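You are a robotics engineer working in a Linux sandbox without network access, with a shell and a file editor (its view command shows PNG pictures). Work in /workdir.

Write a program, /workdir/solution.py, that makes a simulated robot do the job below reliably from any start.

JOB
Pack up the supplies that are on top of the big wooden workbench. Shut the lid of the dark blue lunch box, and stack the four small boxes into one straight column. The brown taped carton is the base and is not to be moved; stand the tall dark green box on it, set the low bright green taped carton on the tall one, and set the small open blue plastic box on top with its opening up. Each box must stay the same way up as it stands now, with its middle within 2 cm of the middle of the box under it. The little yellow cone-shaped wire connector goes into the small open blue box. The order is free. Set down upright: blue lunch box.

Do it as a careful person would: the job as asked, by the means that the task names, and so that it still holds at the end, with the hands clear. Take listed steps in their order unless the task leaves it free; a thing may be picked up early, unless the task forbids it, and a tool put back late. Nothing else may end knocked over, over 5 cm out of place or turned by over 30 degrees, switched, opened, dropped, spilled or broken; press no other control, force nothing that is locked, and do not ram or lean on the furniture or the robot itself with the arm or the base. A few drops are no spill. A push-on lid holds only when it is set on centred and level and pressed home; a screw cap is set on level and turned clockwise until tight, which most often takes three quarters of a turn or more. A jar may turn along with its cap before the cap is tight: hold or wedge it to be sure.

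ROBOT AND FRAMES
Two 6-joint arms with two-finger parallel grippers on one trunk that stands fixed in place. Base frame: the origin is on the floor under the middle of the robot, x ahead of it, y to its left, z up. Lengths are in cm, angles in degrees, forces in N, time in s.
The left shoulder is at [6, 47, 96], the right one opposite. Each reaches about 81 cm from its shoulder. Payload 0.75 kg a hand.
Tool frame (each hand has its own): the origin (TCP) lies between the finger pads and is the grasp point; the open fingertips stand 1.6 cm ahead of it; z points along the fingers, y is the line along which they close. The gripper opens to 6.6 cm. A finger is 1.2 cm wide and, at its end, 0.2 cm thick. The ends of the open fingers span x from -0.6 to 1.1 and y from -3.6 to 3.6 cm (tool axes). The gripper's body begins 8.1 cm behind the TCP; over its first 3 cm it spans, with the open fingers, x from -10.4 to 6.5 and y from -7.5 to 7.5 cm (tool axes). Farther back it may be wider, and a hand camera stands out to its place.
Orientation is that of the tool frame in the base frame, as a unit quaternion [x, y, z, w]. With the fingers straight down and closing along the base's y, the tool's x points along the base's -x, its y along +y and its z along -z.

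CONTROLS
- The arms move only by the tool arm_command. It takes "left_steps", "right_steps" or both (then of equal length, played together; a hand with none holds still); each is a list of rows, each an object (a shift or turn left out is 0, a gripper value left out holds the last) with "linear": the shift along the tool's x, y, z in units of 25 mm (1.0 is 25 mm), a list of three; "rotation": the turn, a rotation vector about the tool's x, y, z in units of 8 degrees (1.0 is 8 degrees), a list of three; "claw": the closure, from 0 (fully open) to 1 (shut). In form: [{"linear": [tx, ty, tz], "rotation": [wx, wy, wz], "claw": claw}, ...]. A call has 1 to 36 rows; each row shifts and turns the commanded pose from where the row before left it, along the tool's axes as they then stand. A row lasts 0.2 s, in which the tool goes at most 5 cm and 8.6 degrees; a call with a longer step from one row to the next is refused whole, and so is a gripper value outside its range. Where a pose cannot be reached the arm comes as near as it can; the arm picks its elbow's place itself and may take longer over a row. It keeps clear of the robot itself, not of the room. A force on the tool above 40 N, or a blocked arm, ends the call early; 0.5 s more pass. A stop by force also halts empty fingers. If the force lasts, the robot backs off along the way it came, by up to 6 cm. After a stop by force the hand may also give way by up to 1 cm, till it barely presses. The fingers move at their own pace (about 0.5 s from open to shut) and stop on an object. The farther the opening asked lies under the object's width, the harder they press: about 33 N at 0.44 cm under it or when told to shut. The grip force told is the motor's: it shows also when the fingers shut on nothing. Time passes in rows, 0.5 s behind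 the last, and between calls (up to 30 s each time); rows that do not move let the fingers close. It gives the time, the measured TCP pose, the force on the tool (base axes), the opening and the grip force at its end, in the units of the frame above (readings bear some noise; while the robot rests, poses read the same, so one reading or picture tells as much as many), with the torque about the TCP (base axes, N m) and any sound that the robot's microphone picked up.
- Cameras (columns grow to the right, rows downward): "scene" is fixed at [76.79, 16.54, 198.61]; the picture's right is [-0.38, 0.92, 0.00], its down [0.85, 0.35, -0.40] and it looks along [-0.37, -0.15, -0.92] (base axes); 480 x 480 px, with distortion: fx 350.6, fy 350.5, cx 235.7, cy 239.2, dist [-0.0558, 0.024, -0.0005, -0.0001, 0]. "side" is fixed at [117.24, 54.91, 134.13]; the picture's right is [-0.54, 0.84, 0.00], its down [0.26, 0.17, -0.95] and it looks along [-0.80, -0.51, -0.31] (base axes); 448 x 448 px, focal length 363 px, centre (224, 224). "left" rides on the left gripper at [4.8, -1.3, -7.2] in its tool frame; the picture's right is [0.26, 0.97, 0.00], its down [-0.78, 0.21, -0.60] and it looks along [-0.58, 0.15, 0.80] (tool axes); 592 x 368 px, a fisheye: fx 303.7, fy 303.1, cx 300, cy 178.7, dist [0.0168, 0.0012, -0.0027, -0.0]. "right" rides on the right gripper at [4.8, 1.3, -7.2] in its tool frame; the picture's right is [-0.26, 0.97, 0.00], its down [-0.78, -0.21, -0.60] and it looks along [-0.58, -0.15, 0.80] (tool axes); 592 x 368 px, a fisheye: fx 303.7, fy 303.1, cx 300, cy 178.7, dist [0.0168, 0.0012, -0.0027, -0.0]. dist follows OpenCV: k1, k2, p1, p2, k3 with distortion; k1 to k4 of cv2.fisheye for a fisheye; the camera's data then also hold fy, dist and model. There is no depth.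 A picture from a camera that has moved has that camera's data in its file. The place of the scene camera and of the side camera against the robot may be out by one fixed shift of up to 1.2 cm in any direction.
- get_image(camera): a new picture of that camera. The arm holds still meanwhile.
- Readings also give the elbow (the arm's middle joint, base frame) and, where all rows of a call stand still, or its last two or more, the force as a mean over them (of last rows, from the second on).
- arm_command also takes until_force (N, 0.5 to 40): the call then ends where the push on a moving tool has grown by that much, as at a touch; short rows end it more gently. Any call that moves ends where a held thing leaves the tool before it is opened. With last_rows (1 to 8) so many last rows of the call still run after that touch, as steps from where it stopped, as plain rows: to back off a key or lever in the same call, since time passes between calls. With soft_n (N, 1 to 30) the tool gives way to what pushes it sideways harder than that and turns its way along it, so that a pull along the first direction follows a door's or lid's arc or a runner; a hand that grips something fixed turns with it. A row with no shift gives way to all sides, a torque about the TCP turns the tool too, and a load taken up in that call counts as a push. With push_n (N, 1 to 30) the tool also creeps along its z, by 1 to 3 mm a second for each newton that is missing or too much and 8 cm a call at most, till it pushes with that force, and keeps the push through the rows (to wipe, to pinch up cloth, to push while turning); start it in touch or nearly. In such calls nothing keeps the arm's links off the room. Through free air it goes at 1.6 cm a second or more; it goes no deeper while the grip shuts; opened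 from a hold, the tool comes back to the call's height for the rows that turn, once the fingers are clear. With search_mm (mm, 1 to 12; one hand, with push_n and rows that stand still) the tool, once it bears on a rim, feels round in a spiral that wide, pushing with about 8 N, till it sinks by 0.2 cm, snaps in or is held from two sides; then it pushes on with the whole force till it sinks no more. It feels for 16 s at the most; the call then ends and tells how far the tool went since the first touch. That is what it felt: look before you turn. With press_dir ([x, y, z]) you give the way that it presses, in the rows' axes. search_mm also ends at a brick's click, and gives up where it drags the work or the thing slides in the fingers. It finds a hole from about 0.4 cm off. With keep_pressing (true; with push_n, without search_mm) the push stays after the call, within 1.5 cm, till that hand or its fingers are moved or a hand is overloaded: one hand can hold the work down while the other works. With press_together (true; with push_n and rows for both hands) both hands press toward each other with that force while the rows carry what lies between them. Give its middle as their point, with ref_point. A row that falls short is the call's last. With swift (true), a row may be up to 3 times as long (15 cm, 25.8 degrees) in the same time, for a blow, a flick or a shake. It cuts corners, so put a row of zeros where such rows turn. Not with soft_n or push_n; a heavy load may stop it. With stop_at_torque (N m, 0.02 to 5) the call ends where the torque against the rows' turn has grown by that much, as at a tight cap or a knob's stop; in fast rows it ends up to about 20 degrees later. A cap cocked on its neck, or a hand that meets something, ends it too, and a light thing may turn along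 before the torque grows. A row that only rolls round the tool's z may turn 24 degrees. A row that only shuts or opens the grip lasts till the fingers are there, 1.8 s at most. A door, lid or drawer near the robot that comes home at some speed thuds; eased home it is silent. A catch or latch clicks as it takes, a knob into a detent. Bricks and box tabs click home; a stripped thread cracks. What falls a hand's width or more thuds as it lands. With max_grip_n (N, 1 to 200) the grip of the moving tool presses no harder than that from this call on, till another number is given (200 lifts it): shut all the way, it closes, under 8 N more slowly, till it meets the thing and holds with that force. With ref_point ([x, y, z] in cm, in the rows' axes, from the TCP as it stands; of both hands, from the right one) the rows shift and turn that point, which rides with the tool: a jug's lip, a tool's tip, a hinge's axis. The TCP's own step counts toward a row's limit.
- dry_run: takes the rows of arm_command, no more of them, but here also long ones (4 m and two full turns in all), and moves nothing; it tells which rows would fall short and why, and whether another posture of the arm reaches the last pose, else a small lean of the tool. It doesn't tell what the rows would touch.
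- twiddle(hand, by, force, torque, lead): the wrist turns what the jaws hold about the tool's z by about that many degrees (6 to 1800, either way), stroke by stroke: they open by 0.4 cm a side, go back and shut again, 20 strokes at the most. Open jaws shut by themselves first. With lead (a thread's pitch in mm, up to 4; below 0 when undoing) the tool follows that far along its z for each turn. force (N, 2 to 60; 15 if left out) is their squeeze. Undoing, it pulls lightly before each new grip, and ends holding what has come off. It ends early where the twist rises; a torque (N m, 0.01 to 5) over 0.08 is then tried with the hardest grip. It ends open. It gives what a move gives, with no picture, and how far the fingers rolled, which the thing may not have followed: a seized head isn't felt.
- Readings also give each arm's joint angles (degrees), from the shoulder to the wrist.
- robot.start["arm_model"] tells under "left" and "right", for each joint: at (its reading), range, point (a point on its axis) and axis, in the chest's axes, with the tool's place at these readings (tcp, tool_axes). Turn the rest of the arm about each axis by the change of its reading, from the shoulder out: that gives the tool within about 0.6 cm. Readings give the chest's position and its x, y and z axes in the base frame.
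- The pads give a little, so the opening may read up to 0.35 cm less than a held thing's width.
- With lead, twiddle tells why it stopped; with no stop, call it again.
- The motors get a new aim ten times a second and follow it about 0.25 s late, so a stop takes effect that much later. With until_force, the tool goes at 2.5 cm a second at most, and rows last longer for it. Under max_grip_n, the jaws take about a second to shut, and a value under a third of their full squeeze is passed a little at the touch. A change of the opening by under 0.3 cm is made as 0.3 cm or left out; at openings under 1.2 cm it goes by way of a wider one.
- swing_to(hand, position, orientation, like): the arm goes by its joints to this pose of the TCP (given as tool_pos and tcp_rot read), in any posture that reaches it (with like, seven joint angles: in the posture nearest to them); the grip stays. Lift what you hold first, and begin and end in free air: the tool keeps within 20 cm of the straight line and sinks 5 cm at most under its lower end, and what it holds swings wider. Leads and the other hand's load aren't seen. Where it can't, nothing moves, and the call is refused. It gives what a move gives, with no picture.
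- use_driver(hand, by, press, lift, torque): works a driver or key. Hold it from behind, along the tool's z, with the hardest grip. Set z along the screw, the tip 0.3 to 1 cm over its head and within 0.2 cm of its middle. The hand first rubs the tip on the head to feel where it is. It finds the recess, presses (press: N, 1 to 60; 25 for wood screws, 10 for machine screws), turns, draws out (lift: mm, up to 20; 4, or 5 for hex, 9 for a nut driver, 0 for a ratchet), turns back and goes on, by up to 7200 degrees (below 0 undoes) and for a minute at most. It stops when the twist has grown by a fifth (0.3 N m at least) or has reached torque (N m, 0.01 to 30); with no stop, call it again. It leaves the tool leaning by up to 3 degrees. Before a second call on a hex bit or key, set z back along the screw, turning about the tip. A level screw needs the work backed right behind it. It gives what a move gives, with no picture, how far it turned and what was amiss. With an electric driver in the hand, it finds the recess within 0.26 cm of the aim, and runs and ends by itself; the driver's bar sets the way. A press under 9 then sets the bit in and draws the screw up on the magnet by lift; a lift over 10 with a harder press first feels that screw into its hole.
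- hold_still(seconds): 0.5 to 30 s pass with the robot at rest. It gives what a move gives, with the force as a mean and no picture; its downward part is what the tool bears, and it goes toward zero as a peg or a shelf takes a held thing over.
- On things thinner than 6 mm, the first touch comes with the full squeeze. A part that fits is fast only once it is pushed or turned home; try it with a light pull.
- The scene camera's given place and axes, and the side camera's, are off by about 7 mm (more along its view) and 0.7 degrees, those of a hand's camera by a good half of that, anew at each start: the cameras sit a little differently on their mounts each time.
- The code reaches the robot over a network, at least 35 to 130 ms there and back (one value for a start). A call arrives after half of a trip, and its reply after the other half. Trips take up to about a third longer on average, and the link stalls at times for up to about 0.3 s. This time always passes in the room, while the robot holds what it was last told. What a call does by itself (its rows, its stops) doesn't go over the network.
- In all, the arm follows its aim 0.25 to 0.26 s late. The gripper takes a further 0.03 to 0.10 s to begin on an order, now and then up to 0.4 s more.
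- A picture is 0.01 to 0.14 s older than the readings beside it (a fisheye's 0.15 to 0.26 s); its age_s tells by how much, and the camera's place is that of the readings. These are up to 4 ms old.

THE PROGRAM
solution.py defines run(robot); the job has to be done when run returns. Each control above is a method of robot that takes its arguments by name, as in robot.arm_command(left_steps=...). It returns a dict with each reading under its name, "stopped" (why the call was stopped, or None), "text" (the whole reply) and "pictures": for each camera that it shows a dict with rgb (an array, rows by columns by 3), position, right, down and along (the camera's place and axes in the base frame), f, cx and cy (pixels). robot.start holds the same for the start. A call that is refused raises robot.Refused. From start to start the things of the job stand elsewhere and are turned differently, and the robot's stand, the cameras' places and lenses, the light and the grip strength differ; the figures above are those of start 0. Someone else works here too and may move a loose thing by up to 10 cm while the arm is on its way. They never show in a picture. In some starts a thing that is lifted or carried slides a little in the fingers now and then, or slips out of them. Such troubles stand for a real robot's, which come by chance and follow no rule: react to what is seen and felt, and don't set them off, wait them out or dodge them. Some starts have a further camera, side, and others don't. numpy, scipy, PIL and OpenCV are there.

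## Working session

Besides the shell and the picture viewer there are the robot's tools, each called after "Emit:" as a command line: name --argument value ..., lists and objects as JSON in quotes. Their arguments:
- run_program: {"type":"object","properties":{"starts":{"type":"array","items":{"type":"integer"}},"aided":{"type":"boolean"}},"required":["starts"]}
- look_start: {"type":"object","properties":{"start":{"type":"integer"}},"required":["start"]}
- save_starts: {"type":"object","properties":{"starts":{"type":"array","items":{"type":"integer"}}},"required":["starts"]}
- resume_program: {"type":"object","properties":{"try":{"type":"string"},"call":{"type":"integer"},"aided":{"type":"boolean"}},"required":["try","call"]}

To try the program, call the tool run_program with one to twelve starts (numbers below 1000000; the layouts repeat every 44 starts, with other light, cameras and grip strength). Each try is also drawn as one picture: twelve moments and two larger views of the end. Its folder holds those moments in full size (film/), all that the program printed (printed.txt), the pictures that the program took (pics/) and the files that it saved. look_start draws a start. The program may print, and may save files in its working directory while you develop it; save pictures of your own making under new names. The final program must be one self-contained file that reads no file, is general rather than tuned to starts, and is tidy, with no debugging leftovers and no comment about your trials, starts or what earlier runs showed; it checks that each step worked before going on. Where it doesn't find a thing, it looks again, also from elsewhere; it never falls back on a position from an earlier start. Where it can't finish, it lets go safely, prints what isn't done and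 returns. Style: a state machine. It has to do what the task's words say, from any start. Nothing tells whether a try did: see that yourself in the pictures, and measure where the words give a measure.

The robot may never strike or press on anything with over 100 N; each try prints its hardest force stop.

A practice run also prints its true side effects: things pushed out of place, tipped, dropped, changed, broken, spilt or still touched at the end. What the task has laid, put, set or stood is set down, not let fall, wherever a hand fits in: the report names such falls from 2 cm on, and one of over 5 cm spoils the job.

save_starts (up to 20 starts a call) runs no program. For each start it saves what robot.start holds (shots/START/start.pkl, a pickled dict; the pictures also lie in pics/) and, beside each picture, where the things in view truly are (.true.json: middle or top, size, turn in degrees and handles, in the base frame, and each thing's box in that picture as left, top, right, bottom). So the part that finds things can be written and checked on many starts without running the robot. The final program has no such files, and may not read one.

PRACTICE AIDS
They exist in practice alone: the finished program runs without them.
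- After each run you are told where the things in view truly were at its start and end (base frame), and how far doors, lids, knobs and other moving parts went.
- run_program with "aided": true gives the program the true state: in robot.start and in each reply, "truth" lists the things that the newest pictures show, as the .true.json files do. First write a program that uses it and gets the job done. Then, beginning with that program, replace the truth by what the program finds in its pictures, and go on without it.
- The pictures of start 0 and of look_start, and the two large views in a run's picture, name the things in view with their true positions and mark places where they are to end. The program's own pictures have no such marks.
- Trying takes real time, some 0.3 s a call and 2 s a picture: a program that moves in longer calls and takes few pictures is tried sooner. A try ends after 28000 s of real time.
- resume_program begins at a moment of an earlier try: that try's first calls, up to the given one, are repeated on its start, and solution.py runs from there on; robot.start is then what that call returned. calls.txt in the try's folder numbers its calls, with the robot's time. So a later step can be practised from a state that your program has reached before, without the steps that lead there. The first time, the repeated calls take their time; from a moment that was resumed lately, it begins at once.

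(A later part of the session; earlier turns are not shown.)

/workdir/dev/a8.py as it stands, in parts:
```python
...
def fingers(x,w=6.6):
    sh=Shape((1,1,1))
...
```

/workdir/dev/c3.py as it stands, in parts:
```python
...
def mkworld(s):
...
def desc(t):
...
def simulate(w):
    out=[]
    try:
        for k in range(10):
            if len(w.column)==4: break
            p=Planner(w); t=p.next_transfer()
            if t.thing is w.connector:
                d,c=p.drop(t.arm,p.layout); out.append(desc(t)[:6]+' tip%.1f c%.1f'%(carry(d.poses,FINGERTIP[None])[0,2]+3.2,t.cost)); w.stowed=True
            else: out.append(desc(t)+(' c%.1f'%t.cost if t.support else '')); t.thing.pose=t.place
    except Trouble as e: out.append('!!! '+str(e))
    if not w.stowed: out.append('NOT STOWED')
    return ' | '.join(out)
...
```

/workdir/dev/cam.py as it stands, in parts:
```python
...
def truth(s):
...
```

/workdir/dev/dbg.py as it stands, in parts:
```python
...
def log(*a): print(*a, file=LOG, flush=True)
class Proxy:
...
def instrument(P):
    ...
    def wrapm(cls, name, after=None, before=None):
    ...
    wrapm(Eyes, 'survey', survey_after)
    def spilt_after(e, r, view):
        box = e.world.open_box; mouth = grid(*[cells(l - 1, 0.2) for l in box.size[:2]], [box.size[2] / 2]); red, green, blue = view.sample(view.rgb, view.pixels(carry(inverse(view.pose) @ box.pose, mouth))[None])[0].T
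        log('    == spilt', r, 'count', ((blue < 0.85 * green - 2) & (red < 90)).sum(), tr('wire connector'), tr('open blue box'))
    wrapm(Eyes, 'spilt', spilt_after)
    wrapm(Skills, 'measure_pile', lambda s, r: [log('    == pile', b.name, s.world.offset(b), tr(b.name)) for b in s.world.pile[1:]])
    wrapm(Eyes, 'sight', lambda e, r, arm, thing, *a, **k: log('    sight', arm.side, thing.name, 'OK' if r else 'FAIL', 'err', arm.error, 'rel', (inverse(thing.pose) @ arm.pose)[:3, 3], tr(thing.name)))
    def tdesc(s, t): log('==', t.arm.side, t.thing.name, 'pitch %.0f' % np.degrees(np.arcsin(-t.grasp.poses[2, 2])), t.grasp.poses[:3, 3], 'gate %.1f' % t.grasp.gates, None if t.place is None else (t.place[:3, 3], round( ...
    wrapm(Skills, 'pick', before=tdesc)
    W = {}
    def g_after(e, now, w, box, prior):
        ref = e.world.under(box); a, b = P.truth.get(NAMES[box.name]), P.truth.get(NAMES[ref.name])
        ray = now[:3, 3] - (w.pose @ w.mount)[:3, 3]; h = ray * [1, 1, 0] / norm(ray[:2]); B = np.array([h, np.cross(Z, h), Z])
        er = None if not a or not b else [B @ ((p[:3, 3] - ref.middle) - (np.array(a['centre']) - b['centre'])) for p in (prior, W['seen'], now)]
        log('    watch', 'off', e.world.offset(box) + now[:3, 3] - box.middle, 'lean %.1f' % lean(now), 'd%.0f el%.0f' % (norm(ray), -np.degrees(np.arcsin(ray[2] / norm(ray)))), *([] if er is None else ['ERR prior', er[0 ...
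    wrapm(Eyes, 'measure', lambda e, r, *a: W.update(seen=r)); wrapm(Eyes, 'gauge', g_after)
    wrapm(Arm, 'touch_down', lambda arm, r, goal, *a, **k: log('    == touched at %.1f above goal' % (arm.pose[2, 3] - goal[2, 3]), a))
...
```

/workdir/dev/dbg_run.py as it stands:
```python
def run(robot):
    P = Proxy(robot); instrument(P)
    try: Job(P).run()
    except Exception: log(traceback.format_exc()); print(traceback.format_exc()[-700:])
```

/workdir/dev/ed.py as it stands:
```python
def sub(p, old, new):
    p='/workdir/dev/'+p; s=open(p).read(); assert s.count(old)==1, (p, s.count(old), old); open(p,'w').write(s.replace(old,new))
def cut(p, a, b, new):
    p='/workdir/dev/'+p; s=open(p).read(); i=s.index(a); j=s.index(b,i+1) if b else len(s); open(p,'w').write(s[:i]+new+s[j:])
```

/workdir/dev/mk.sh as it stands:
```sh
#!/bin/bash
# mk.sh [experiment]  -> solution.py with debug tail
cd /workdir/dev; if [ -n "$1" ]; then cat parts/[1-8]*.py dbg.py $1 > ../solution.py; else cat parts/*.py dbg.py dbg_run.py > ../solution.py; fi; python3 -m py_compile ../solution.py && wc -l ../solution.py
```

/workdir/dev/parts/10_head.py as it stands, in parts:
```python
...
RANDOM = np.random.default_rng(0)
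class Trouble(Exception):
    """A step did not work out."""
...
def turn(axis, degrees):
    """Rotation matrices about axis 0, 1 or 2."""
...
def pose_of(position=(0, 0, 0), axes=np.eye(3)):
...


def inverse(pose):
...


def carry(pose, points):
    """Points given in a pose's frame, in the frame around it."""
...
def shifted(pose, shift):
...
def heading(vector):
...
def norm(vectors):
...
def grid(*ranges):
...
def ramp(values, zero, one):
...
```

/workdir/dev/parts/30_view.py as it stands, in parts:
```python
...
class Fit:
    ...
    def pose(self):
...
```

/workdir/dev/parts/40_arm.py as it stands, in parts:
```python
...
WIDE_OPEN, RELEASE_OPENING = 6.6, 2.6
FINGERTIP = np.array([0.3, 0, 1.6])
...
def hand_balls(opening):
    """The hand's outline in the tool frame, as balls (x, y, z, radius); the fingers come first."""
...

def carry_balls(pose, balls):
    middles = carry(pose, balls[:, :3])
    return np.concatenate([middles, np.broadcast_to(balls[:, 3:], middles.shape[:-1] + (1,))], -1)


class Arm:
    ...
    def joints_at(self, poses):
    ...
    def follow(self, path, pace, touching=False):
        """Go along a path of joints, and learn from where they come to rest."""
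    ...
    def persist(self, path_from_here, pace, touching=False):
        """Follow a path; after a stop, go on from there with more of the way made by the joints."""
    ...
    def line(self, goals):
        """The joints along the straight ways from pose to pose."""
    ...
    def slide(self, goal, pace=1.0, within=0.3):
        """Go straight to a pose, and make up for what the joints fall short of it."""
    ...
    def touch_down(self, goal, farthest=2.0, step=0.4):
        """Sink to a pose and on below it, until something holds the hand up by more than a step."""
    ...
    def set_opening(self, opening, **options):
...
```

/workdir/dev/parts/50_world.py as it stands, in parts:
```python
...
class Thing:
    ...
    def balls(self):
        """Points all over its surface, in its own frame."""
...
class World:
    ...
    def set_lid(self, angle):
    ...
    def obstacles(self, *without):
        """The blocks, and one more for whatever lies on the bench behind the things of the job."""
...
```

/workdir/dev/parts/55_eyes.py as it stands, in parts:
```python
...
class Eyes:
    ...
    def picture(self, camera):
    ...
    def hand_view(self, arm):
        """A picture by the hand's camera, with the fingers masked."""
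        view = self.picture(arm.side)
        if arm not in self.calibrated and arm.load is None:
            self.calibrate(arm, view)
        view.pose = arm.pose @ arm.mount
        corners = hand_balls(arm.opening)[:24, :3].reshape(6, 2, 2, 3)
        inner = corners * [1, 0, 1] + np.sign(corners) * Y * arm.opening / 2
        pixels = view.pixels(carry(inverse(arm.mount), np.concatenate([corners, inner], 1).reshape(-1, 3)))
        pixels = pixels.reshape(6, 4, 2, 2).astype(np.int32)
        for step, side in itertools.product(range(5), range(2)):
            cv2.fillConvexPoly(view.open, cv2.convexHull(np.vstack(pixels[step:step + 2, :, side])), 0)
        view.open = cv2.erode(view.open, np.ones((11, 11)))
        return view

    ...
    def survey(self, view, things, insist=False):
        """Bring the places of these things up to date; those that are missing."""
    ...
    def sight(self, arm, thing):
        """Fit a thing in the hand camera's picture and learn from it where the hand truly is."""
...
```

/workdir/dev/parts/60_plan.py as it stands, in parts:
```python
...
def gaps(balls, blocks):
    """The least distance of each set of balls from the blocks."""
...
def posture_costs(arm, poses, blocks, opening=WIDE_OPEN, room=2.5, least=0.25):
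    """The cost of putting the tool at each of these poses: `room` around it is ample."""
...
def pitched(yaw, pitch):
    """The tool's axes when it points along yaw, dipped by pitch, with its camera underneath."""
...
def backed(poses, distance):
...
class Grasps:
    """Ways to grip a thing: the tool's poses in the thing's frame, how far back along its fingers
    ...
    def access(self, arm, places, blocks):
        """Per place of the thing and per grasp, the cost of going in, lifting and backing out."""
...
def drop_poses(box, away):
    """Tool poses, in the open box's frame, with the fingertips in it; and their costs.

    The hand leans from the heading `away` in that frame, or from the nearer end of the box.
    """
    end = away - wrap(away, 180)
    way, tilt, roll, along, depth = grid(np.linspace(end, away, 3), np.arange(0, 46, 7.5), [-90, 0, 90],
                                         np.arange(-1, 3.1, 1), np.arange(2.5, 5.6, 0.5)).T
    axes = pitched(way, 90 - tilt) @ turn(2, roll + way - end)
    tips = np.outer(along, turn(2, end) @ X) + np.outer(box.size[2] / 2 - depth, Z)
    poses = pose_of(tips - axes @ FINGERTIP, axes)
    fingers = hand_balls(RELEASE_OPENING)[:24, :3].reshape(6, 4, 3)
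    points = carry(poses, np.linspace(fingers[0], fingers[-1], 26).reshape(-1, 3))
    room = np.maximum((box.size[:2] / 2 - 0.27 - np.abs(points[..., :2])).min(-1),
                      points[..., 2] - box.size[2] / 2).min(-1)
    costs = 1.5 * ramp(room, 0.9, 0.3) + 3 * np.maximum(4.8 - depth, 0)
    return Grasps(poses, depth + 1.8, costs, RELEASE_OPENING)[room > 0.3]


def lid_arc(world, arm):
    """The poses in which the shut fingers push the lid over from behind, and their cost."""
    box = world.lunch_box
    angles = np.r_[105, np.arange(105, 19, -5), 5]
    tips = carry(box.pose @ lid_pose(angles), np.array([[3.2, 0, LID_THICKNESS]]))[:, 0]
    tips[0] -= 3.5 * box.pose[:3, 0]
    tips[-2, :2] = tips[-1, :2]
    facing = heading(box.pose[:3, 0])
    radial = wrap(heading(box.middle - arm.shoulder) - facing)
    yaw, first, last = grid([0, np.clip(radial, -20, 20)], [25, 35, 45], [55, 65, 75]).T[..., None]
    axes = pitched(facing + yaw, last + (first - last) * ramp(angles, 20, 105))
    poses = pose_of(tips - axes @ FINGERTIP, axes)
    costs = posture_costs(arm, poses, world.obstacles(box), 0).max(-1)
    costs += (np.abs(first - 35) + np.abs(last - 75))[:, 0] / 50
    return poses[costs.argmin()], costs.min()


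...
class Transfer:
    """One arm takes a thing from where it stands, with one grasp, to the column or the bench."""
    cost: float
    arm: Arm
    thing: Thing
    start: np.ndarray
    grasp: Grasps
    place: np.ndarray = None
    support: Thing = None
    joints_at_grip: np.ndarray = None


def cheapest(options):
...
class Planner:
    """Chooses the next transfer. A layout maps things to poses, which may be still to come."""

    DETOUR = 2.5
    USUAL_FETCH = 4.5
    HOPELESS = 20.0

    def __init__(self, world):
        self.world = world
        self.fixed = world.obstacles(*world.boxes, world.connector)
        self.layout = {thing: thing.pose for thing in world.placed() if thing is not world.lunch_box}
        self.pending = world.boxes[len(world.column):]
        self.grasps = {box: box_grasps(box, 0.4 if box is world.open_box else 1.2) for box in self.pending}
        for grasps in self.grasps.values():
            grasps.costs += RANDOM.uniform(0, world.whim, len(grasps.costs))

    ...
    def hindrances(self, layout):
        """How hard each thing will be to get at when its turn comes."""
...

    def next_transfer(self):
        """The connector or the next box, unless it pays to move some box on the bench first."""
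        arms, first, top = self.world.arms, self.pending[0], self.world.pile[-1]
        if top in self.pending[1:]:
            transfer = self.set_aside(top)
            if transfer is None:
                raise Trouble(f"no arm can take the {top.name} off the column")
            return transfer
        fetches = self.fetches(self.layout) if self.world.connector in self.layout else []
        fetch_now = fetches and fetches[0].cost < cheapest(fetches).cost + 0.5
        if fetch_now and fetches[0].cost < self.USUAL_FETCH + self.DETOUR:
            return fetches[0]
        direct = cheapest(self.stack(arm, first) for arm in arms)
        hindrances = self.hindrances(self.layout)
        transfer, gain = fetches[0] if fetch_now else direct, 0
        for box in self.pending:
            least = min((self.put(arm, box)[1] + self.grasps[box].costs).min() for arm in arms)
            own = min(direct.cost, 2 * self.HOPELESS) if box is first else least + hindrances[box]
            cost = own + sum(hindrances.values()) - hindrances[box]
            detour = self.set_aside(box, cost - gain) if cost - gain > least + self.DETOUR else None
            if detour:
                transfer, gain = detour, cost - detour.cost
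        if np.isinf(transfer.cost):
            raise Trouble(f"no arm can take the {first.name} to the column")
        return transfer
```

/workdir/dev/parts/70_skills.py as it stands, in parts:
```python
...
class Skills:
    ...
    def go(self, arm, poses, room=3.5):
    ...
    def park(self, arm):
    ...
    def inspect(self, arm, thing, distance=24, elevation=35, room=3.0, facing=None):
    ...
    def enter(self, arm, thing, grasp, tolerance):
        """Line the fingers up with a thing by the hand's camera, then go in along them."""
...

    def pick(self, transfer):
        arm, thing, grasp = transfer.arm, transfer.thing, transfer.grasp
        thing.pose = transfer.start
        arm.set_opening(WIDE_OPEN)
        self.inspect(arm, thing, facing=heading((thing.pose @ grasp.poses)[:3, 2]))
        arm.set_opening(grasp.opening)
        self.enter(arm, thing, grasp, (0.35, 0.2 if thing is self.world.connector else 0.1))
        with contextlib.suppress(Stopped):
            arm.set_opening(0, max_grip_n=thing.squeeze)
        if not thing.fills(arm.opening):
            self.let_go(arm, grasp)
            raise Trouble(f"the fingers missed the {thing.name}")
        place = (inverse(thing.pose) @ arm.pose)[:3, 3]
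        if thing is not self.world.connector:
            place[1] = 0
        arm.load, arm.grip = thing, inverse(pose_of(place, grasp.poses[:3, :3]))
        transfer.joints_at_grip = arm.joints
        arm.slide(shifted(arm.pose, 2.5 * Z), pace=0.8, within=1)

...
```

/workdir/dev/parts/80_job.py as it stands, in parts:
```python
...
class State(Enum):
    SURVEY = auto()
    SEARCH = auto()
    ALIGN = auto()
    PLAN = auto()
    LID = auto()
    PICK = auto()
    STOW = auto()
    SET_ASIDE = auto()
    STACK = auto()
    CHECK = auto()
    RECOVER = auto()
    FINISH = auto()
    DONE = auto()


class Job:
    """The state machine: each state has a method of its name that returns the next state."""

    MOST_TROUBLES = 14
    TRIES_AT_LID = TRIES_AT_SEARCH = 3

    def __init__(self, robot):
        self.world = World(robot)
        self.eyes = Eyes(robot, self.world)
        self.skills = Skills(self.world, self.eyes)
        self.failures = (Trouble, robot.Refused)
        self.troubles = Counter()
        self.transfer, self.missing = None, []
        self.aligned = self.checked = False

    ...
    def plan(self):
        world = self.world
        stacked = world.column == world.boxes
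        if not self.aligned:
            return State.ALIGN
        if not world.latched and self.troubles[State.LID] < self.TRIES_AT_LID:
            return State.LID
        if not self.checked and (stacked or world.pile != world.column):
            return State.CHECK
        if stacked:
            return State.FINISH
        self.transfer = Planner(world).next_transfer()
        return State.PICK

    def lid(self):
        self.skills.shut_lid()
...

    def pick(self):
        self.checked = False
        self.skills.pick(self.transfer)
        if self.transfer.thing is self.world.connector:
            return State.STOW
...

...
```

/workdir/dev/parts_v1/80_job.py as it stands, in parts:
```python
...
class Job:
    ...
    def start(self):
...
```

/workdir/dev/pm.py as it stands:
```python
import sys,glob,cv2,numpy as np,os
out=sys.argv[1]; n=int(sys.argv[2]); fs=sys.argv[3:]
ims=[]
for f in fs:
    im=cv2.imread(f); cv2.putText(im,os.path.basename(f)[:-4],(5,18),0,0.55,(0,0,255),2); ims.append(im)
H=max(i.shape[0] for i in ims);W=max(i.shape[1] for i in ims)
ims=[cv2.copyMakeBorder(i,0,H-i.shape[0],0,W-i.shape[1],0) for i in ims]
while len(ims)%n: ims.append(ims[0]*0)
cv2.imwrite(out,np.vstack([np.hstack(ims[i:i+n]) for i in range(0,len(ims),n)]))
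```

```bash
cd /workdir/dev; cat > x6.py <<'E'
def run(robot):
    P = Proxy(robot); instrument(P)
    try:
        j = Job(P); j.survey(); w = j.world; arm = w.arms[0]; sk = j.skills; box = w.low_box
        sk.inspect(arm, box, distance=36, elevation=45, room=7)
        for opening, shift, press, back in ((3.6, (-1, 4, 0), 0.9, 0), (3.6, (-1, 4, 0), 0.3, 0)):
            arm.set_opening(WIDE_OPEN); sk.inspect(arm, box); t0 = dict(P.truth['box of brads'])
            yaw, pitch, roll = grid(np.arange(-70, -39, 5.), np.arange(25, 50, 5), [-90, -75, 75, 90]).T
            axes = pitched(yaw, pitch) @ turn(2, roll); up = np.sign(axes[:, 2, 1])[:, None]
            poses = pose_of(carry(box.pose, np.array([[back, 1.6, 2]])) - (axes @ (FINGERTIP + up * Y * opening / 2)[..., None])[..., 0], axes)
            c = posture_costs(arm, poses, w.obstacles(box), opening) + np.abs(pitch - 35) / 50 + np.abs(arm.joints_at(poses)[:, 5]) / 100
            c = np.where(gaps(carry_balls(shifted(poses, .6 * Z), hand_balls(opening)), [(box.pose, box.size)]) > .15, np.nan_to_num(c, nan=99), 99)
            p = poses[c.argmin()]; log('== drag', yaw[c.argmin()], pitch[c.argmin()], roll[c.argmin()], c.min())
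            assert c.min() < 20
            sk.go(arm, shifted(backed(p, 3), 2 * Z)); j.eyes.sight(arm, box); arm.set_opening(opening, max_grip_n=10); arm.slide(shifted(p, 1.2 * Z))
            arm.touch_down(p, 2.5, 0.5); z = arm.pose[2, 3]; P.get_image(camera='left')
            arm.persist(lambda g=shifted(arm.pose, np.array(shift) - press * Z), h=shifted(arm.pose, -press * Z): arm.line([h, g]), 0.8, touching=True)
            P.get_image(camera='left'); arm.slide(shifted(backed(arm.pose, 2), 3 * Z), within=1.5)
            sk.park(arm); j.survey(); t1 = P.truth['box of brads']; log('== moved', np.array(t1['centre']) - t0['centre'], t0['yaw'], t1['yaw'], t1.get('tilt'))
    except Exception: log(traceback.format_exc())
E
./mk.sh x6.py
```

```text
2053 ../solution.py
```

Emit:
run_program --starts '[5]' --aided true

```text
start 5: the program ran to its end; ended at 102 s after 73 calls; force stops 0; side effects: none; picture: runs/021_start5/film.png
truly, at the start (base frame, cm): lunch box lid middle [47.8, -34.0, 101.0], turned to 105.0 degrees (shut 0.0, open 105.0); screw box middle [58.5, -3.6, 97.5], turned 0.0 degrees; box of cabinet screws middle [57.4, 7.9, 93.0], turned 112.0 degrees; box of brads middle [69.3, 9.7, 92.0], turned 0.0 degrees; wall box middle [66.7, 42.8, 93.5], turned 0.0 degrees; wire connector middle [58.8, 26.2, 91.2], turned 49.0 degrees; lunch box middle [59.0, -34.0, 92.1], turned 90.0 degrees
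truly, at the end (base frame, cm): lunch box lid middle [47.8, -34.0, 101.0], turned to 105.0 degrees (shut 0.0, open 105.0); screw box middle [58.5, -3.6, 97.5], turned 0.0 degrees; box of cabinet screws middle [57.4, 7.9, 93.0], turned 112.0 degrees; box of brads middle [68.7, 11.0, 92.0], turned -6.0 degrees; wall box middle [66.7, 42.8, 93.5], turned 0.0 degrees; wire connector middle [58.8, 26.2, 91.2], turned 49.0 degrees
truly, parts that move: lunch box lid turns from 0 (shut) to 105 (open) degrees: 105 at the start, 105 to 105 on the way, 105 at the end
```

```bash
cd /workdir/dev; grep -A9 "== touched" ../runs/021_start5/log.txt | cut -c1-130; grep "== \|Error" ../runs/021_start5/log.txt; ls ../runs/021_start5/pics | grep png
```

```text
    == touched at 0.1 above goal (2.5, 0.5)
  #33 pic left
  #34 t46 l 6 [68.55 13.19 93.19] q [20 51 53 60 36  3] F [10 -2  9] w 3.76 3.2   
  #35 t47 l swing_to [68.19 13.7  93.3 ] q [20 50 55 60 36  2] F [ 24 -10  -2] w 3.72 1.8   
  #36 t48 l swing_to [67.94 14.42 93.3 ] q [19 49 57 61 37 -1] F [ 23 -10  -1] w 3.72 2.0   
  #37 t49 l swing_to [67.73 15.21 93.31] q [18 48 59 63 37 -3] F [21 -9 -2] w 3.72 1.8   
  #38 t50 l swing_to [67.66 16.4  92.98] q [17 47 61 64 37 -5] F [18 -7 -4] w 3.65 0.1   
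  #39 t51 l 6 [67.31 16.92 92.84] q [17 46 63 65 37 -6] F [21 -8 -3] w 3.65 0.0   
    follow miss [-0.13 -0.28  0.41 -0.27  0.07 -0.22] dq [-0.22 -0.29 -0.17  0.24  0.27 -0.62] moved [ 3.6 -4.8 10.8 -8.1  0.3 11.
  #40 pic left
--
    == touched at 0.1 above goal (2.5, 0.5)
  #62 pic left
  #63 t89 l 6 [68.21 14.55 93.5 ] q [20 50 52 48 40 12] F [ 7 -3  8] w 3.61 1.7   
  #64 t90 l swing_to [68.03 15.14 93.55] q [19 49 53 49 40 11] F [ 25 -10  -4] w 3.57 1.1   
  #65 t91 l swing_to [67.85 16.16 93.5 ] q [18 48 56 50 40  9] F [23 -8 -4] w 3.57 0.1   
  #66 t92 l swing_to [67.63 16.97 93.1 ] q [18 47 58 51 40  7] F [25 -8 -4] w 3.57 0.0   
  #67 t92 l swing_to [67.41 17.79 93.09] q [17 46 60 52 40  5] F [25 -9 -4] w 3.57 0.0   
  #68 t94 l swing_to [66.98 18.45 92.99] q [16 44 62 54 40  3] F [23 -8 -4] w 3.57 0.0   
  #69 t94 l 2 [66.97 18.49 93.07] q [16 44 62 54 40  3] F [24 -7 -5] w 3.57 0.1   
    follow miss [-0.18 -0.04 -0.21  0.27  0.33 -0.06] dq [-0.12 -0.1   0.38  0.34 -0.01 -0.25] moved [ 3.6 -5.3 10.6 -6.6 -0.5  9.
===== SURVEY cpu 0
== drag -55.0 30.0 -75.0 1.0445082579101574
    == touched at 0.1 above goal (2.5, 0.5)
===== SURVEY cpu 5
== moved [-0.6  1.1  0. ] 0.0 -5.0 0
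== drag -55.0 35.0 -75.0 0.6266082289010956
    == touched at 0.1 above goal (2.5, 0.5)
===== SURVEY cpu 8
== moved [0.  0.2 0. ] -5.0 -6.0 0
000_left.png
000_right.png
000_scene.png
000_side.png
013_scene.png
016_left.png
019_left.png
029_left.png
040_left.png
048_left.png
052_scene.png
056_left.png
064_left.png
075_left.png
084_left.png
089_scene.png
```

```bash
cd /workdir/dev; sed -i 's/((3.6, (-1, 4, 0), 0.9, 0), (3.6, (-1, 4, 0), 0.3, 0))/((3.6, (-1, 4, 0), 2.2, 0), (3.6, (-2, 4, 0), 3.2, -2))/' x6.py; ./mk.sh x6.py
```

```text
2053 ../solution.py
```

Emit:
run_program --starts '[5]' --aided true

```text
start 5: the program ran to its end; ended at 100 s after 67 calls; force stops 0; side effects: none; picture: runs/022_start5/film.png
truly, at the start (base frame, cm): lunch box lid middle [47.8, -34.0, 101.0], turned to 105.0 degrees (shut 0.0, open 105.0); screw box middle [58.5, -3.6, 97.5], turned 0.0 degrees; box of cabinet screws middle [57.4, 7.9, 93.0], turned 112.0 degrees; box of brads middle [69.3, 9.7, 92.0], turned 0.0 degrees; wall box middle [66.7, 42.8, 93.5], turned 0.0 degrees; wire connector middle [58.8, 26.2, 91.2], turned 49.0 degrees; lunch box middle [59.0, -34.0, 92.1], turned 90.0 degrees
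truly, at the end (base frame, cm): lunch box lid middle [47.8, -34.0, 101.0], turned to 105.0 degrees (shut 0.0, open 105.0); screw box middle [58.5, -3.6, 97.5], turned 0.0 degrees; box of cabinet screws middle [57.4, 7.9, 93.0], turned 112.0 degrees; box of brads middle [68.0, 12.8, 92.0], turned -7.0 degrees; wall box middle [66.7, 42.8, 93.5], turned 0.0 degrees; wire connector middle [58.8, 26.2, 91.2], turned 49.0 degrees
truly, parts that move: lunch box lid turns from 0 (shut) to 105 (open) degrees: 105 at the start, 105 to 105 on the way, 105 at the end
```

```bash
cd /workdir/dev; grep -A9 "== touched" ../runs/022_start5/log.txt | cut -c1-130; grep "== \|Error" ../runs/022_start5/log.txt; ls ../runs/022_start5/pics | grep png
```

```text
    == touched at 0.1 above goal (2.5, 0.5)
  #36 pic left
  #37 t49 l 8 [68.75 13.12 93.18] q [20 51 54 62 35  0] F [ 6  0 16] w 3.72 1.6   
  #38 t50 l swing_to [68.42 13.52 93.21] q [20 50 56 63 35 -2] F [18 -9  2] w 3.76 2.6   
  #39 t51 l swing_to [68.09 14.24 93.23] q [19 49 58 65 35 -4] F [ 20 -10   1] w 3.76 3.2   
  #40 t52 l swing_to [67.86 14.99 93.22] q [19 48 60 66 36 -6] F [ 19 -10   0] w 3.76 3.5   
  #41 t52 l swing_to [67.71 15.67 93.21] q [18 47 62 67 36 -8] F [18 -9  1] w 3.76 3.2   
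  #42 t54 l 6 [67.42 16.43 93.2 ] q [ 17  46  64  69  36 -10] F [ 20 -10   2] w 3.76 3.3   
    follow miss [-0.16 -0.83  2.03 -1.29 -0.89 -0.31] dq [-0.63 -1.41 -0.45 -0.22  0.27 -1.  ] moved [  3.6  -3.6  11.3 -10.4  -0.
  #43 pic left
--
    == touched at 0.2 above goal (2.5, 0.5)
  #62 pic left
  #63 t92 l 20 [63.39 19.79 92.55] q [18 36 74 42 35 14] F [ 19 -10   4] w 3.46 0.1   
    follow miss [ 0.17 -0.59  1.84 -1.33 -1.61 -0.03] dq [-0.35 -1.24 -0.45 -1.04 -0.21  0.26] moved [ 3.3 -4.9 15.2 -9.8 -6.3 13.
  #64 pic left
  #65 t95 l 11 [62.37 21.02 96.65] q [17 31 75 39 40 17] F [19 -7 -3] w 3.57 0.0   
    follow miss [-0.08  0.09 -0.24  0.3   0.2  -0.15] dq [0.05 0.06 0.19 0.16 0.1  0.14] moved [ 0.9 -5.3  0.7  3.4  4.1 -3.9]
  #66 t100 l 22 [ 30.83  51.43 121.91] q [-10 -26  85   0 100  -1] F [9 0 9] w 3.57 0.1   
    follow miss [-0.36 -0.01 -0.02 -0.17 -0.09 -0.18] dq [ 0.42 -0.66  0.54 -0.39  0.07  0.44] moved [ 27.3 -56.   10.1  38.9  60.
===== SURVEY cpu 7
===== SURVEY cpu 0
== drag -55.0 30.0 -75.0 1.0550826473393553
    == touched at 0.1 above goal (2.5, 0.5)
===== SURVEY cpu 5
== moved [-1.3  3.   0. ] 0.0 -7.0 0
== drag -50.0 45.0 -75.0 0.5188791327495055
    == touched at 0.2 above goal (2.5, 0.5)
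===== SURVEY cpu 7
== moved [0.  0.1 0. ] -7.0 -7.0 0
000_left.png
000_right.png
000_scene.png
000_side.png
013_scene.png
016_left.png
019_left.png
029_left.png
043_left.png
052_left.png
056_scene.png
060_left.png
065_left.png
076_left.png
078_left.png
083_scene.png
```

```bash
cd /workdir/dev; R=../runs/022_start5/pics; python3 pm.py a.png 2 $R/029_left.png $R/043_left.png $R/052_left.png $R/060_left.png $R/065_left.png $R/076_left.png $R/078_left.png; grep -B12 -A3 "#62 pic" ../runs/022_start5/log.txt | cut -c1-200
```

```text
    sight left bright green carton OK err [ 0.02  0.21 -0.24 -0.19 -0.48 -1.33  3.13 -0.02  0.22] rel [-4.32  5.15  6.28] truth [68.0, 12.7, 92.0] yaw -7.0 tilt 0
  #54 t80 l 2 [64.55 18.19 98.01] q [20 37 60 30 46 30] F [-8  3 -1] w 3.57 0.1 {'max_grip_n': 10}  
  #55 t81 l swing_to [64.56 18.17 98.02] q [20 37 60 30 46 30] F [-11   4   2] w 3.57 0.1   
  #56 t81 l swing_to [64.69 17.73 97.3 ] q [20 38 60 30 45 30] F [-19   7   0] w 3.57 0.1   
  #57 t82 l swing_to [64.85 17.35 96.54] q [21 40 59 30 44 30] F [-19   8  -1] w 3.57 0.0   
  #58 t83 l swing_to [65.06 16.98 95.75] q [21 41 59 30 44 30] F [-20   8  -1] w 3.57 0.0   
  #59 t84 l swing_to [65.34 16.54 95.01] q [21 42 58 30 44 29] F [-20   9   0] w 3.57 0.0   
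  #60 t85 l 2 [65.36 16.52 95.03] q [21 42 58 30 44 29] F [-18   7   0] w 3.57 0.0   
    follow miss [-0.03 -0.05  0.13 -0.21 -0.07 -0.12] dq [ 0.02 -0.12  0.06 -0.35  0.    0.28] moved [-1.3  4.8 -2.8 -0.1 -2.   0.3]
  #61 t87 l 9 [65.24 16.42 93.9 ] q [21 42 59 32 42 28] F [-9  5  9] w 3.57 1.1   
    follow miss [-0.15 -0.14  0.7  -0.6  -0.05 -0.22] dq [-0.   -0.61 -0.   -0.59  0.47  0.15] moved [-0.   1.   1.5 -0.9 -2.1  1.5]
    == touched at 0.2 above goal (2.5, 0.5)
  #62 pic left
  #63 t92 l 20 [63.39 19.79 92.55] q [18 36 74 42 35 14] F [ 19 -10   4] w 3.46 0.1   
    follow miss [ 0.17 -0.59  1.84 -1.33 -1.61 -0.03] dq [-0.35 -1.24 -0.45 -1.04 -0.21  0.26] moved [ 3.3 -4.9 15.2 -9.8 -6.3 13.8]
  #64 pic left
```

View /workdir/dev/a.png

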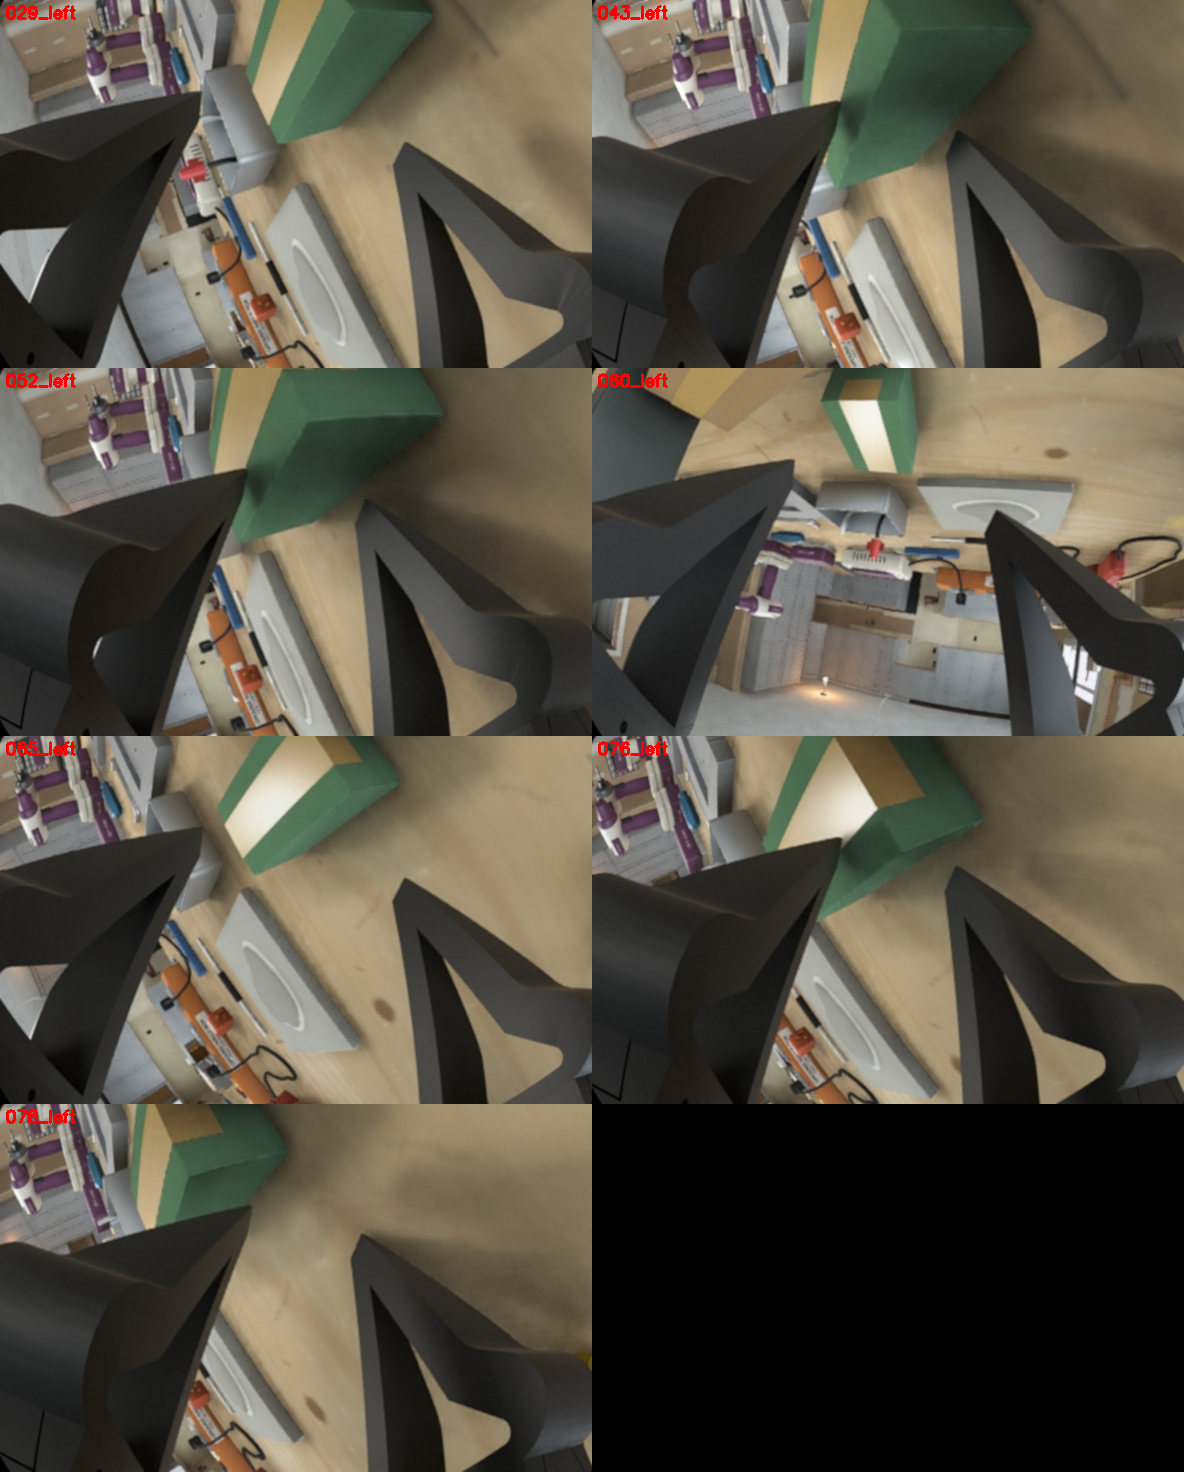

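```bash
cd /workdir/dev; cp -r parts parts_v2; python3 - <<'E'
from ed import *
sub('parts/40_arm.py','''def carry_balls(''','''def finger_edges(opening, steps):
    """Points along the four edges of each finger, from its tip: by step, edge and finger."""
    outer = hand_balls(opening)[:24, :3].reshape(6, 2, 2, 3)
    corners = np.concatenate([outer, outer * [1, 0, 1] + np.sign(outer) * Y * opening / 2], 1)
    return np.linspace(corners[0], corners[-1], steps)


def carry_balls(''')
sub('parts/55_eyes.py','''        corners = hand_balls(arm.opening)[:24, :3].reshape(6, 2, 2, 3)
        inner = corners * [1, 0, 1] + np.sign(corners) * Y * arm.opening / 2
        pixels = view.pixels(carry(inverse(arm.mount), np.concatenate([corners, inner], 1).reshape(-1, 3)))
        pixels = pixels.reshape(6, 4, 2, 2).astype(np.int32)
''','''        pixels = view.pixels(carry(inverse(arm.mount), finger_edges(arm.opening, 6))).astype(np.int32)
''')
sub('parts/60_plan.py','''    fingers = hand_balls(RELEASE_OPENING)[:24, :3].reshape(6, 4, 3)
    points = carry(poses, np.linspace(fingers[0], fingers[-1], 26).reshape(-1, 3))
''','''    points = carry(poses, finger_edges(RELEASE_OPENING, 26)[:, :2].reshape(-1, 3))
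''')
sub('parts/60_plan.py','''def lid_arc(''','''def pulling_touches(box, side):
    """Two ways to draw a box towards one of its long sides with one finger's pad: hooked behind
    the other side, or laid on the top. With each comes how far to aim below it."""
    _, width, height = box.size / 2
    for opening, offsets, depth, press, pitches, rolls in (
            (WIDE_OPEN, [-width - 0.6, -width - 1.1], 1.2, 0.0, np.arange(40, 66, 5), np.arange(0, 41, 10)),
            (3.6, [width - 1.0], -0.3, 2.8, [30], [75])):
        yaw, pitch, roll, back, offset = grid(np.arange(0, 71, 7.5), pitches, rolls, [0, 1.5, 2.5, 3.4], offsets).T
        axes = pitched(-side * yaw, pitch) @ turn(2, -side * roll)
        tips = np.c_[-back, side * offset, np.full_like(back, height - depth)]
        poses = pose_of(tips - axes @ (FINGERTIP - side * Y * opening / 2), axes)
        points = np.pad(finger_edges(opening, 26).reshape(-1, 3), ((0, 0), (0, 1)))
        room = gaps(carry_balls(poses, np.r_[points, hand_balls(opening)]), [(np.eye(4), box.size)])
        gates = 1.8 + (depth + 1.8) / np.sin(np.radians(pitch))
        costs = ramp(room, 0.6, 0.2) + press * (1 + 0.1 * back)
        yield Grasps(poses, gates, costs, opening)[room > 0.15], press


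def lid_arc(''')
sub('parts/60_plan.py','''    """One arm takes a thing from where it stands, with one grasp, to the column or the bench."""''','''    """One arm takes a thing from where it stands, with one grasp, to the column or the bench.

    With `press` the thing is not gripped but pulled along the bench.
    """''')
sub('parts/60_plan.py','''    joints_at_grip: np.ndarray = None
''','''    press: float = None
    joints_at_grip: np.ndarray = None
''')
sub('parts/60_plan.py','''    HOPELESS = 20.0
''','''    HOPELESS = 20.0
    PULL = 6.5
''')
sub('parts/60_plan.py','''    def next_transfer(self):''','''    def pull(self, box):
        """The best way to draw a box out sideways from where no arm can grip it, or None."""
        blocks, options = self.blocks(self.layout, box), []
        for end, side in itertools.product(self.layout[box] @ pose_of(axes=turn(2, [0, 180])), (-1, 1)):
            way = shifted(end, np.outer([0, 0.5, 1], side * self.PULL * end[:3, 1]))
            gap = gaps(carry_balls(way, box.balls()), blocks)
            if gap[1:].min() < min(gap[0], 1.5) - 0.5 or box.corners(way[-1])[:, 0].min() < self.world.front:
                continue
            after = self.hindrances({**self.layout, box: way[-1]})[box]
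            for arm, (touches, press) in itertools.product(self.world.arms, pulling_touches(box, side)):
                costs = touches.access(arm, way, blocks).max(0) + touches.costs + after
                costs += RANDOM.uniform(0, self.world.whim, len(costs))
                options.append(Transfer(costs.min(), arm, box, end, touches[costs.argmin()], way[-1], press=press))
        options = [option for option in options if np.isfinite(option.cost)]
        return cheapest(options) if options else None

    def next_transfer(self):''')
sub('parts/60_plan.py','''        if np.isinf(transfer.cost):
            raise Trouble(f"no arm can take the {first.name} to the column")''','''        if not gain and self.world.low_box in self.pending and hindrances[self.world.low_box] >= self.HOPELESS:
            transfer = self.pull(self.world.low_box) or transfer
        if np.isinf(transfer.cost):
            raise Trouble(f"no arm can take the {first.name} to the column")''')
sub('parts/70_skills.py','''    def pick(self, transfer):
        arm, thing, grasp = transfer.arm, transfer.thing, transfer.grasp
        thing.pose = transfer.start
        arm.set_opening(WIDE_OPEN)
        self.inspect(arm, thing, facing=heading((thing.pose @ grasp.poses)[:3, 2]))
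        arm.set_opening(grasp.opening)
        self.enter(arm, thing, grasp, (0.35, 0.2 if thing is self.world.connector else 0.1))
''','''    def reach(self, transfer):
        """Bring the open fingers to where a transfer begins."""
        arm, thing, grasp = transfer.arm, transfer.thing, transfer.grasp
        thing.pose = transfer.start
        arm.set_opening(WIDE_OPEN)
        self.inspect(arm, thing, facing=heading((thing.pose @ grasp.poses)[:3, 2]))
        arm.set_opening(grasp.opening)
        self.enter(arm, thing, grasp, (0.35, 0.2 if thing is self.world.connector else 0.1))

    def pull(self, transfer):
        """Draw a box along the bench with one finger."""
        arm, box = transfer.arm, transfer.thing
        self.reach(transfer)
        before, tool = box.middle, shifted(arm.pose, -transfer.press * Z)
        arm.follow(arm.line(tool), 0.8, touching=True)
        arm.follow(arm.line([tool, shifted(tool, (transfer.place - transfer.start)[:3, 3])])[...], 0.8, touching=True)
        arm.slide(shifted(backed(arm.pose, transfer.grasp.gates), Z), within=1.5)
        self.park(arm)
        if self.eyes.survey(self.eyes.picture("scene"), [box]) or norm(box.middle - before) < 1:
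            raise Trouble(f"the {box.name} did not follow the finger")

    def pick(self, transfer):
        arm, thing, grasp = transfer.arm, transfer.thing, transfer.grasp
        self.reach(transfer)
''')
sub('parts/70_skills.py','''        arm.follow(arm.line(tool), 0.8, touching=True)
        arm.follow(arm.line([tool, shifted(tool, (transfer.place - transfer.start)[:3, 3])])[...], 0.8, touching=True)
''','''        goal = shifted(tool, (transfer.place - transfer.start)[:3, 3])
        with contextlib.suppress(Stopped):
            arm.follow(arm.line([tool, goal]), 0.6, touching=True)
''')
sub('parts/80_job.py','''    PICK = auto()
''','''    PULL = auto()
    PICK = auto()
''')
sub('parts/80_job.py','''        return State.PICK

''','''        return State.PICK if self.transfer.press is None else State.PULL

''')
sub('parts/80_job.py','''    def pick(self):''','''    def pull(self):
        self.skills.pull(self.transfer)
        return State.SURVEY

    def pick(self):''')
sub('parts/80_job.py','''    MOST_TROUBLES = 14
''','''    MOST_TROUBLES, MOST_TRANSFERS = 14, 30
''')
sub('parts/80_job.py','''        self.transfer, self.missing = None, []
''','''        self.transfer, self.transfers, self.missing = None, 0, []
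''')
sub('parts/80_job.py','''        if stacked:
            return State.FINISH
''','''        if stacked or self.transfers >= self.MOST_TRANSFERS:
            return State.FINISH
        self.transfers += 1
''')
sub('dbg.py',"wrapm(Skills, 'pick', before=tdesc)","wrapm(Skills, 'reach', before=tdesc)")
sub('c3.py',"""            else: out.append""","""            elif t.press is not None:
                g=t.grasp.poses; out.append('PULL press%.1f yaw%.0f c%.1f '%(t.press,heading(g[:3,2]),t.cost)+desc(t)); d=(t.place-t.start)[:3,3]
                t.thing.pose=t.place if t.press else shifted(t.start,d*.6)@pose_of(axes=turn(2,-30*np.sign(d@t.start[:3,1])))
            else: out.append""")
E
python3 c3.py 5,36,41,20,24,28,29
```

```text
 5 L0.2 Ol p40 u0.0 q90>107@[57 36]+15 | Wl p70 tip1.7 c4.3 | Tr p12 u1.1 q63>53 c1.2 | !!! no arm can take the bright green carton to the column 15s
36 L0.1 Wl p90 tip2.2 c4.8 | PULL press0.0 yaw-30 c2.6 Bl p40 u3.3 q85>95@[60 16]+0 | Tr p12 u0.0 q72>63 c0.3 | Bl p28 u1.2 q95>49 c3.1 | Ol p12 u2.6 q121>60 c0.8 8s
41 L0.2 Tr p12 u1.1 q53>53@[57  0]+0 | Ol p28 u0.0 q115>116@[57 39]+15 | Wl p40 tip1.7 c5.0 | PULL press0.0 yaw-22 c23.3 Bl p65 u4.0 q44>58@[68 24]+0 | Bl p50 u-2.4 q48>59@[67 27]-30 | Tl p12 u1.1 q53>82 c0.7 | Bl p50 u0.0 q69>49 c4.2 | Ol p24 u0.0 q118>73 c0.0 21s
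20 L0.1 Wl p70 tip1.7 c5.3 | Bl p60 u1.2 q47>86@[57 24]+0 | Tr p12 u0.0 q69>67 c0.0 | Bl p28 u0.0 q106>58 c1.8 | Ol p16 u1.3 q121>62 c0.3 8s
24 L0.1 Wl p90 tip1.7 c3.6 | Tr p24 u0.0 q80>66 c0.0 | Bl p28 u3.6 q108>68 c7.2 | Ol p32 u0.0 q133>61 c0.8 22s
28 L0.1 Wl p90 tip1.7 c3.5 | Bl p60 u-2.4 q41>74@[54 18]+0 | Tr p12 u0.0 q108>67 c0.2 | Bl p28 u0.0 q102>58 c1.7 | Ol p20 u1.3 q129>62 c0.4 10s
29 L0.1 Wl p70 tip1.7 c4.3 | Bl p70 u-3.6 q53>88@[51 30]+0 | Tr p12 u3.4 q61>51 c2.5 | Bl p32 u0.0 q124>61 c1.6 | Ol p36 u1.3 q134>64 c0.9 11s
```

```bash
cd /workdir/dev; cat > c8.py <<'E'
from c3 import *
w=mkworld(5); w.set_lid(0); box=w.low_box; w.stowed=True; p=Planner(w); arm=w.arms[0]
blocks=p.blocks(p.layout,box); way=shifted(box.pose,np.outer([0,.5,1],6.5*Y)); print(gaps(carry_balls(way,box.balls()),blocks), p.hindrances(p.layout).values())
for t,press in pulling_touches(box,1):
    print(press,len(t.costs))
    if press:
        c=t.access(arm,way,blocks)
        for i in range(len(t.costs)): print(heading(t.poses[i,:3,2]).round(),t.poses[i,:3,3],c[:,i],t.costs[i].round(1),t.gates[i].round(1))
E
python3 c8.py
```

```text
[3.1 3.2 3.2] dict_values([np.float64(0.01524270152961851), 20.0, np.float64(0.0)])
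0.0 676
2.8 28
0.0 [-5.62  2.26  1.66] [inf inf inf] 4.8 4.8
-7.0 [-5.5   2.54  1.66] [inf inf inf] 4.8 4.8
-15.0 [-5.35  2.8   1.66] [inf inf inf] 4.8 4.8
-22.0 [-5.16  3.05  1.66] [ inf 4.52 0.7 ] 4.8 4.8
-30.0 [-1.54  3.26  1.66] [ inf 3.66 0.37] 3.8 4.8
-30.0 [-3.04  3.26  1.66] [ inf 3.65 0.48] 4.2 4.8
-30.0 [-4.04  3.26  1.66] [ inf 3.   0.54] 4.5 4.8
-30.0 [-4.94  3.26  1.66] [ inf 2.43 0.59] 4.8 4.8
-38.0 [-1.3   3.45  1.66] [ inf 0.95 0.06] 3.8 4.8
-38.0 [-2.8   3.45  1.66] [ inf 1.05 0.06] 4.2 4.8
-38.0 [-3.8   3.45  1.66] [ inf 0.63 0.06] 4.5 4.8
-38.0 [-4.7   3.45  1.66] [ inf 0.35 0.06] 4.8 4.8
-45.0 [-1.03  3.6   1.66] [4.07 0.06 0.06] 3.8 4.8
-45.0 [-2.53  3.6   1.66] [ inf 0.06 0.06] 4.2 4.8
-45.0 [-3.53  3.6   1.66] [4.04 0.06 0.06] 4.5 4.8
-45.0 [-4.43  3.6   1.66] [3.44 0.06 0.06] 4.8 4.8
-52.0 [-0.75  3.72  1.66] [1.27 0.06 0.06] 3.8 4.8
-52.0 [-2.25  3.72  1.66] [2.54 0.06 0.06] 4.2 4.8
-52.0 [-3.25  3.72  1.66] [2.32 0.06 0.06] 4.5 4.8
-52.0 [-4.15  3.72  1.66] [1.68 0.06 0.06] 4.8 4.8
-60.0 [-0.45  3.8   1.66] [1.07 0.42 0.13] 3.8 4.8
-60.0 [-1.95  3.8   1.66] [0.64 0.06 0.06] 4.2 4.8
-60.0 [-2.95  3.8   1.66] [0.7  0.06 0.06] 4.5 4.8
-60.0 [-3.85  3.8   1.66] [0.53 0.06 0.06] 4.8 4.8
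-68.0 [-0.15  3.84  1.66] [4.63 2.41 1.45] 3.8 4.8
-68.0 [-1.65  3.84  1.66] [1.58 0.73 0.62] 4.2 4.8
-68.0 [-2.65  3.84  1.66] [0.69 0.24 0.58] 4.5 4.8
-68.0 [-3.55  3.84  1.66] [0.26 0.07 0.39] 4.8 4.8
```

```bash
cd /workdir/dev; cat > c8.py <<'E'
from c3 import *
w=mkworld(5); w.set_lid(0); box=w.low_box; w.stowed=True; w.open_box.pose=pose_of((57,36,93.5),turn(2,15)); p=Planner(w); arm=w.arms[0]
blocks=p.blocks(p.layout,box); way=shifted(box.pose,np.outer([0,.5,1],6.5*Y)); print(gaps(carry_balls(way,box.balls()),blocks), p.hindrances(p.layout).values())
for t,press in pulling_touches(box,1):
    print(press,len(t.costs))
    if press:
        c=t.access(arm,way,blocks)
        for i in range(12,len(t.costs)): print(heading(t.poses[i,:3,2]).round(),t.poses[i,:3,3],c[:,i],t.costs[i].round(1),t.gates[i].round(1))
print(p.pull(box) is None)
E
python3 c8.py
```

```text
[3.1 3.2 3.2] dict_values([np.float64(0.01524270152961851), 20.0, np.float64(0.0)])
0.0 676
2.8 28
-45.0 [-1.03  3.6   1.66] [4.07 1.05  inf] 3.8 4.8
-45.0 [-2.53  3.6   1.66] [ inf 1.91  inf] 4.2 4.8
-45.0 [-3.53  3.6   1.66] [4.04 2.63  inf] 4.5 4.8
-45.0 [-4.43  3.6   1.66] [3.44 3.37  inf] 4.8 4.8
-52.0 [-0.75  3.72  1.66] [1.27 3.16  inf] 3.8 4.8
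-52.0 [-2.25  3.72  1.66] [2.54  inf  inf] 4.2 4.8
-52.0 [-3.25  3.72  1.66] [2.32  inf  inf] 4.5 4.8
-52.0 [-4.15  3.72  1.66] [1.68  inf  inf] 4.8 4.8
-60.0 [-0.45  3.8   1.66] [1.07  inf  inf] 3.8 4.8
-60.0 [-1.95  3.8   1.66] [0.64  inf  inf] 4.2 4.8
-60.0 [-2.95  3.8   1.66] [0.7 inf inf] 4.5 4.8
-60.0 [-3.85  3.8   1.66] [0.53  inf  inf] 4.8 4.8
-68.0 [-0.15  3.84  1.66] [4.63  inf  inf] 3.8 4.8
-68.0 [-1.65  3.84  1.66] [1.58  inf  inf] 4.2 4.8
-68.0 [-2.65  3.84  1.66] [0.7 inf inf] 4.5 4.8
-68.0 [-3.55  3.84  1.66] [0.27  inf  inf] 4.8 4.8
True
```

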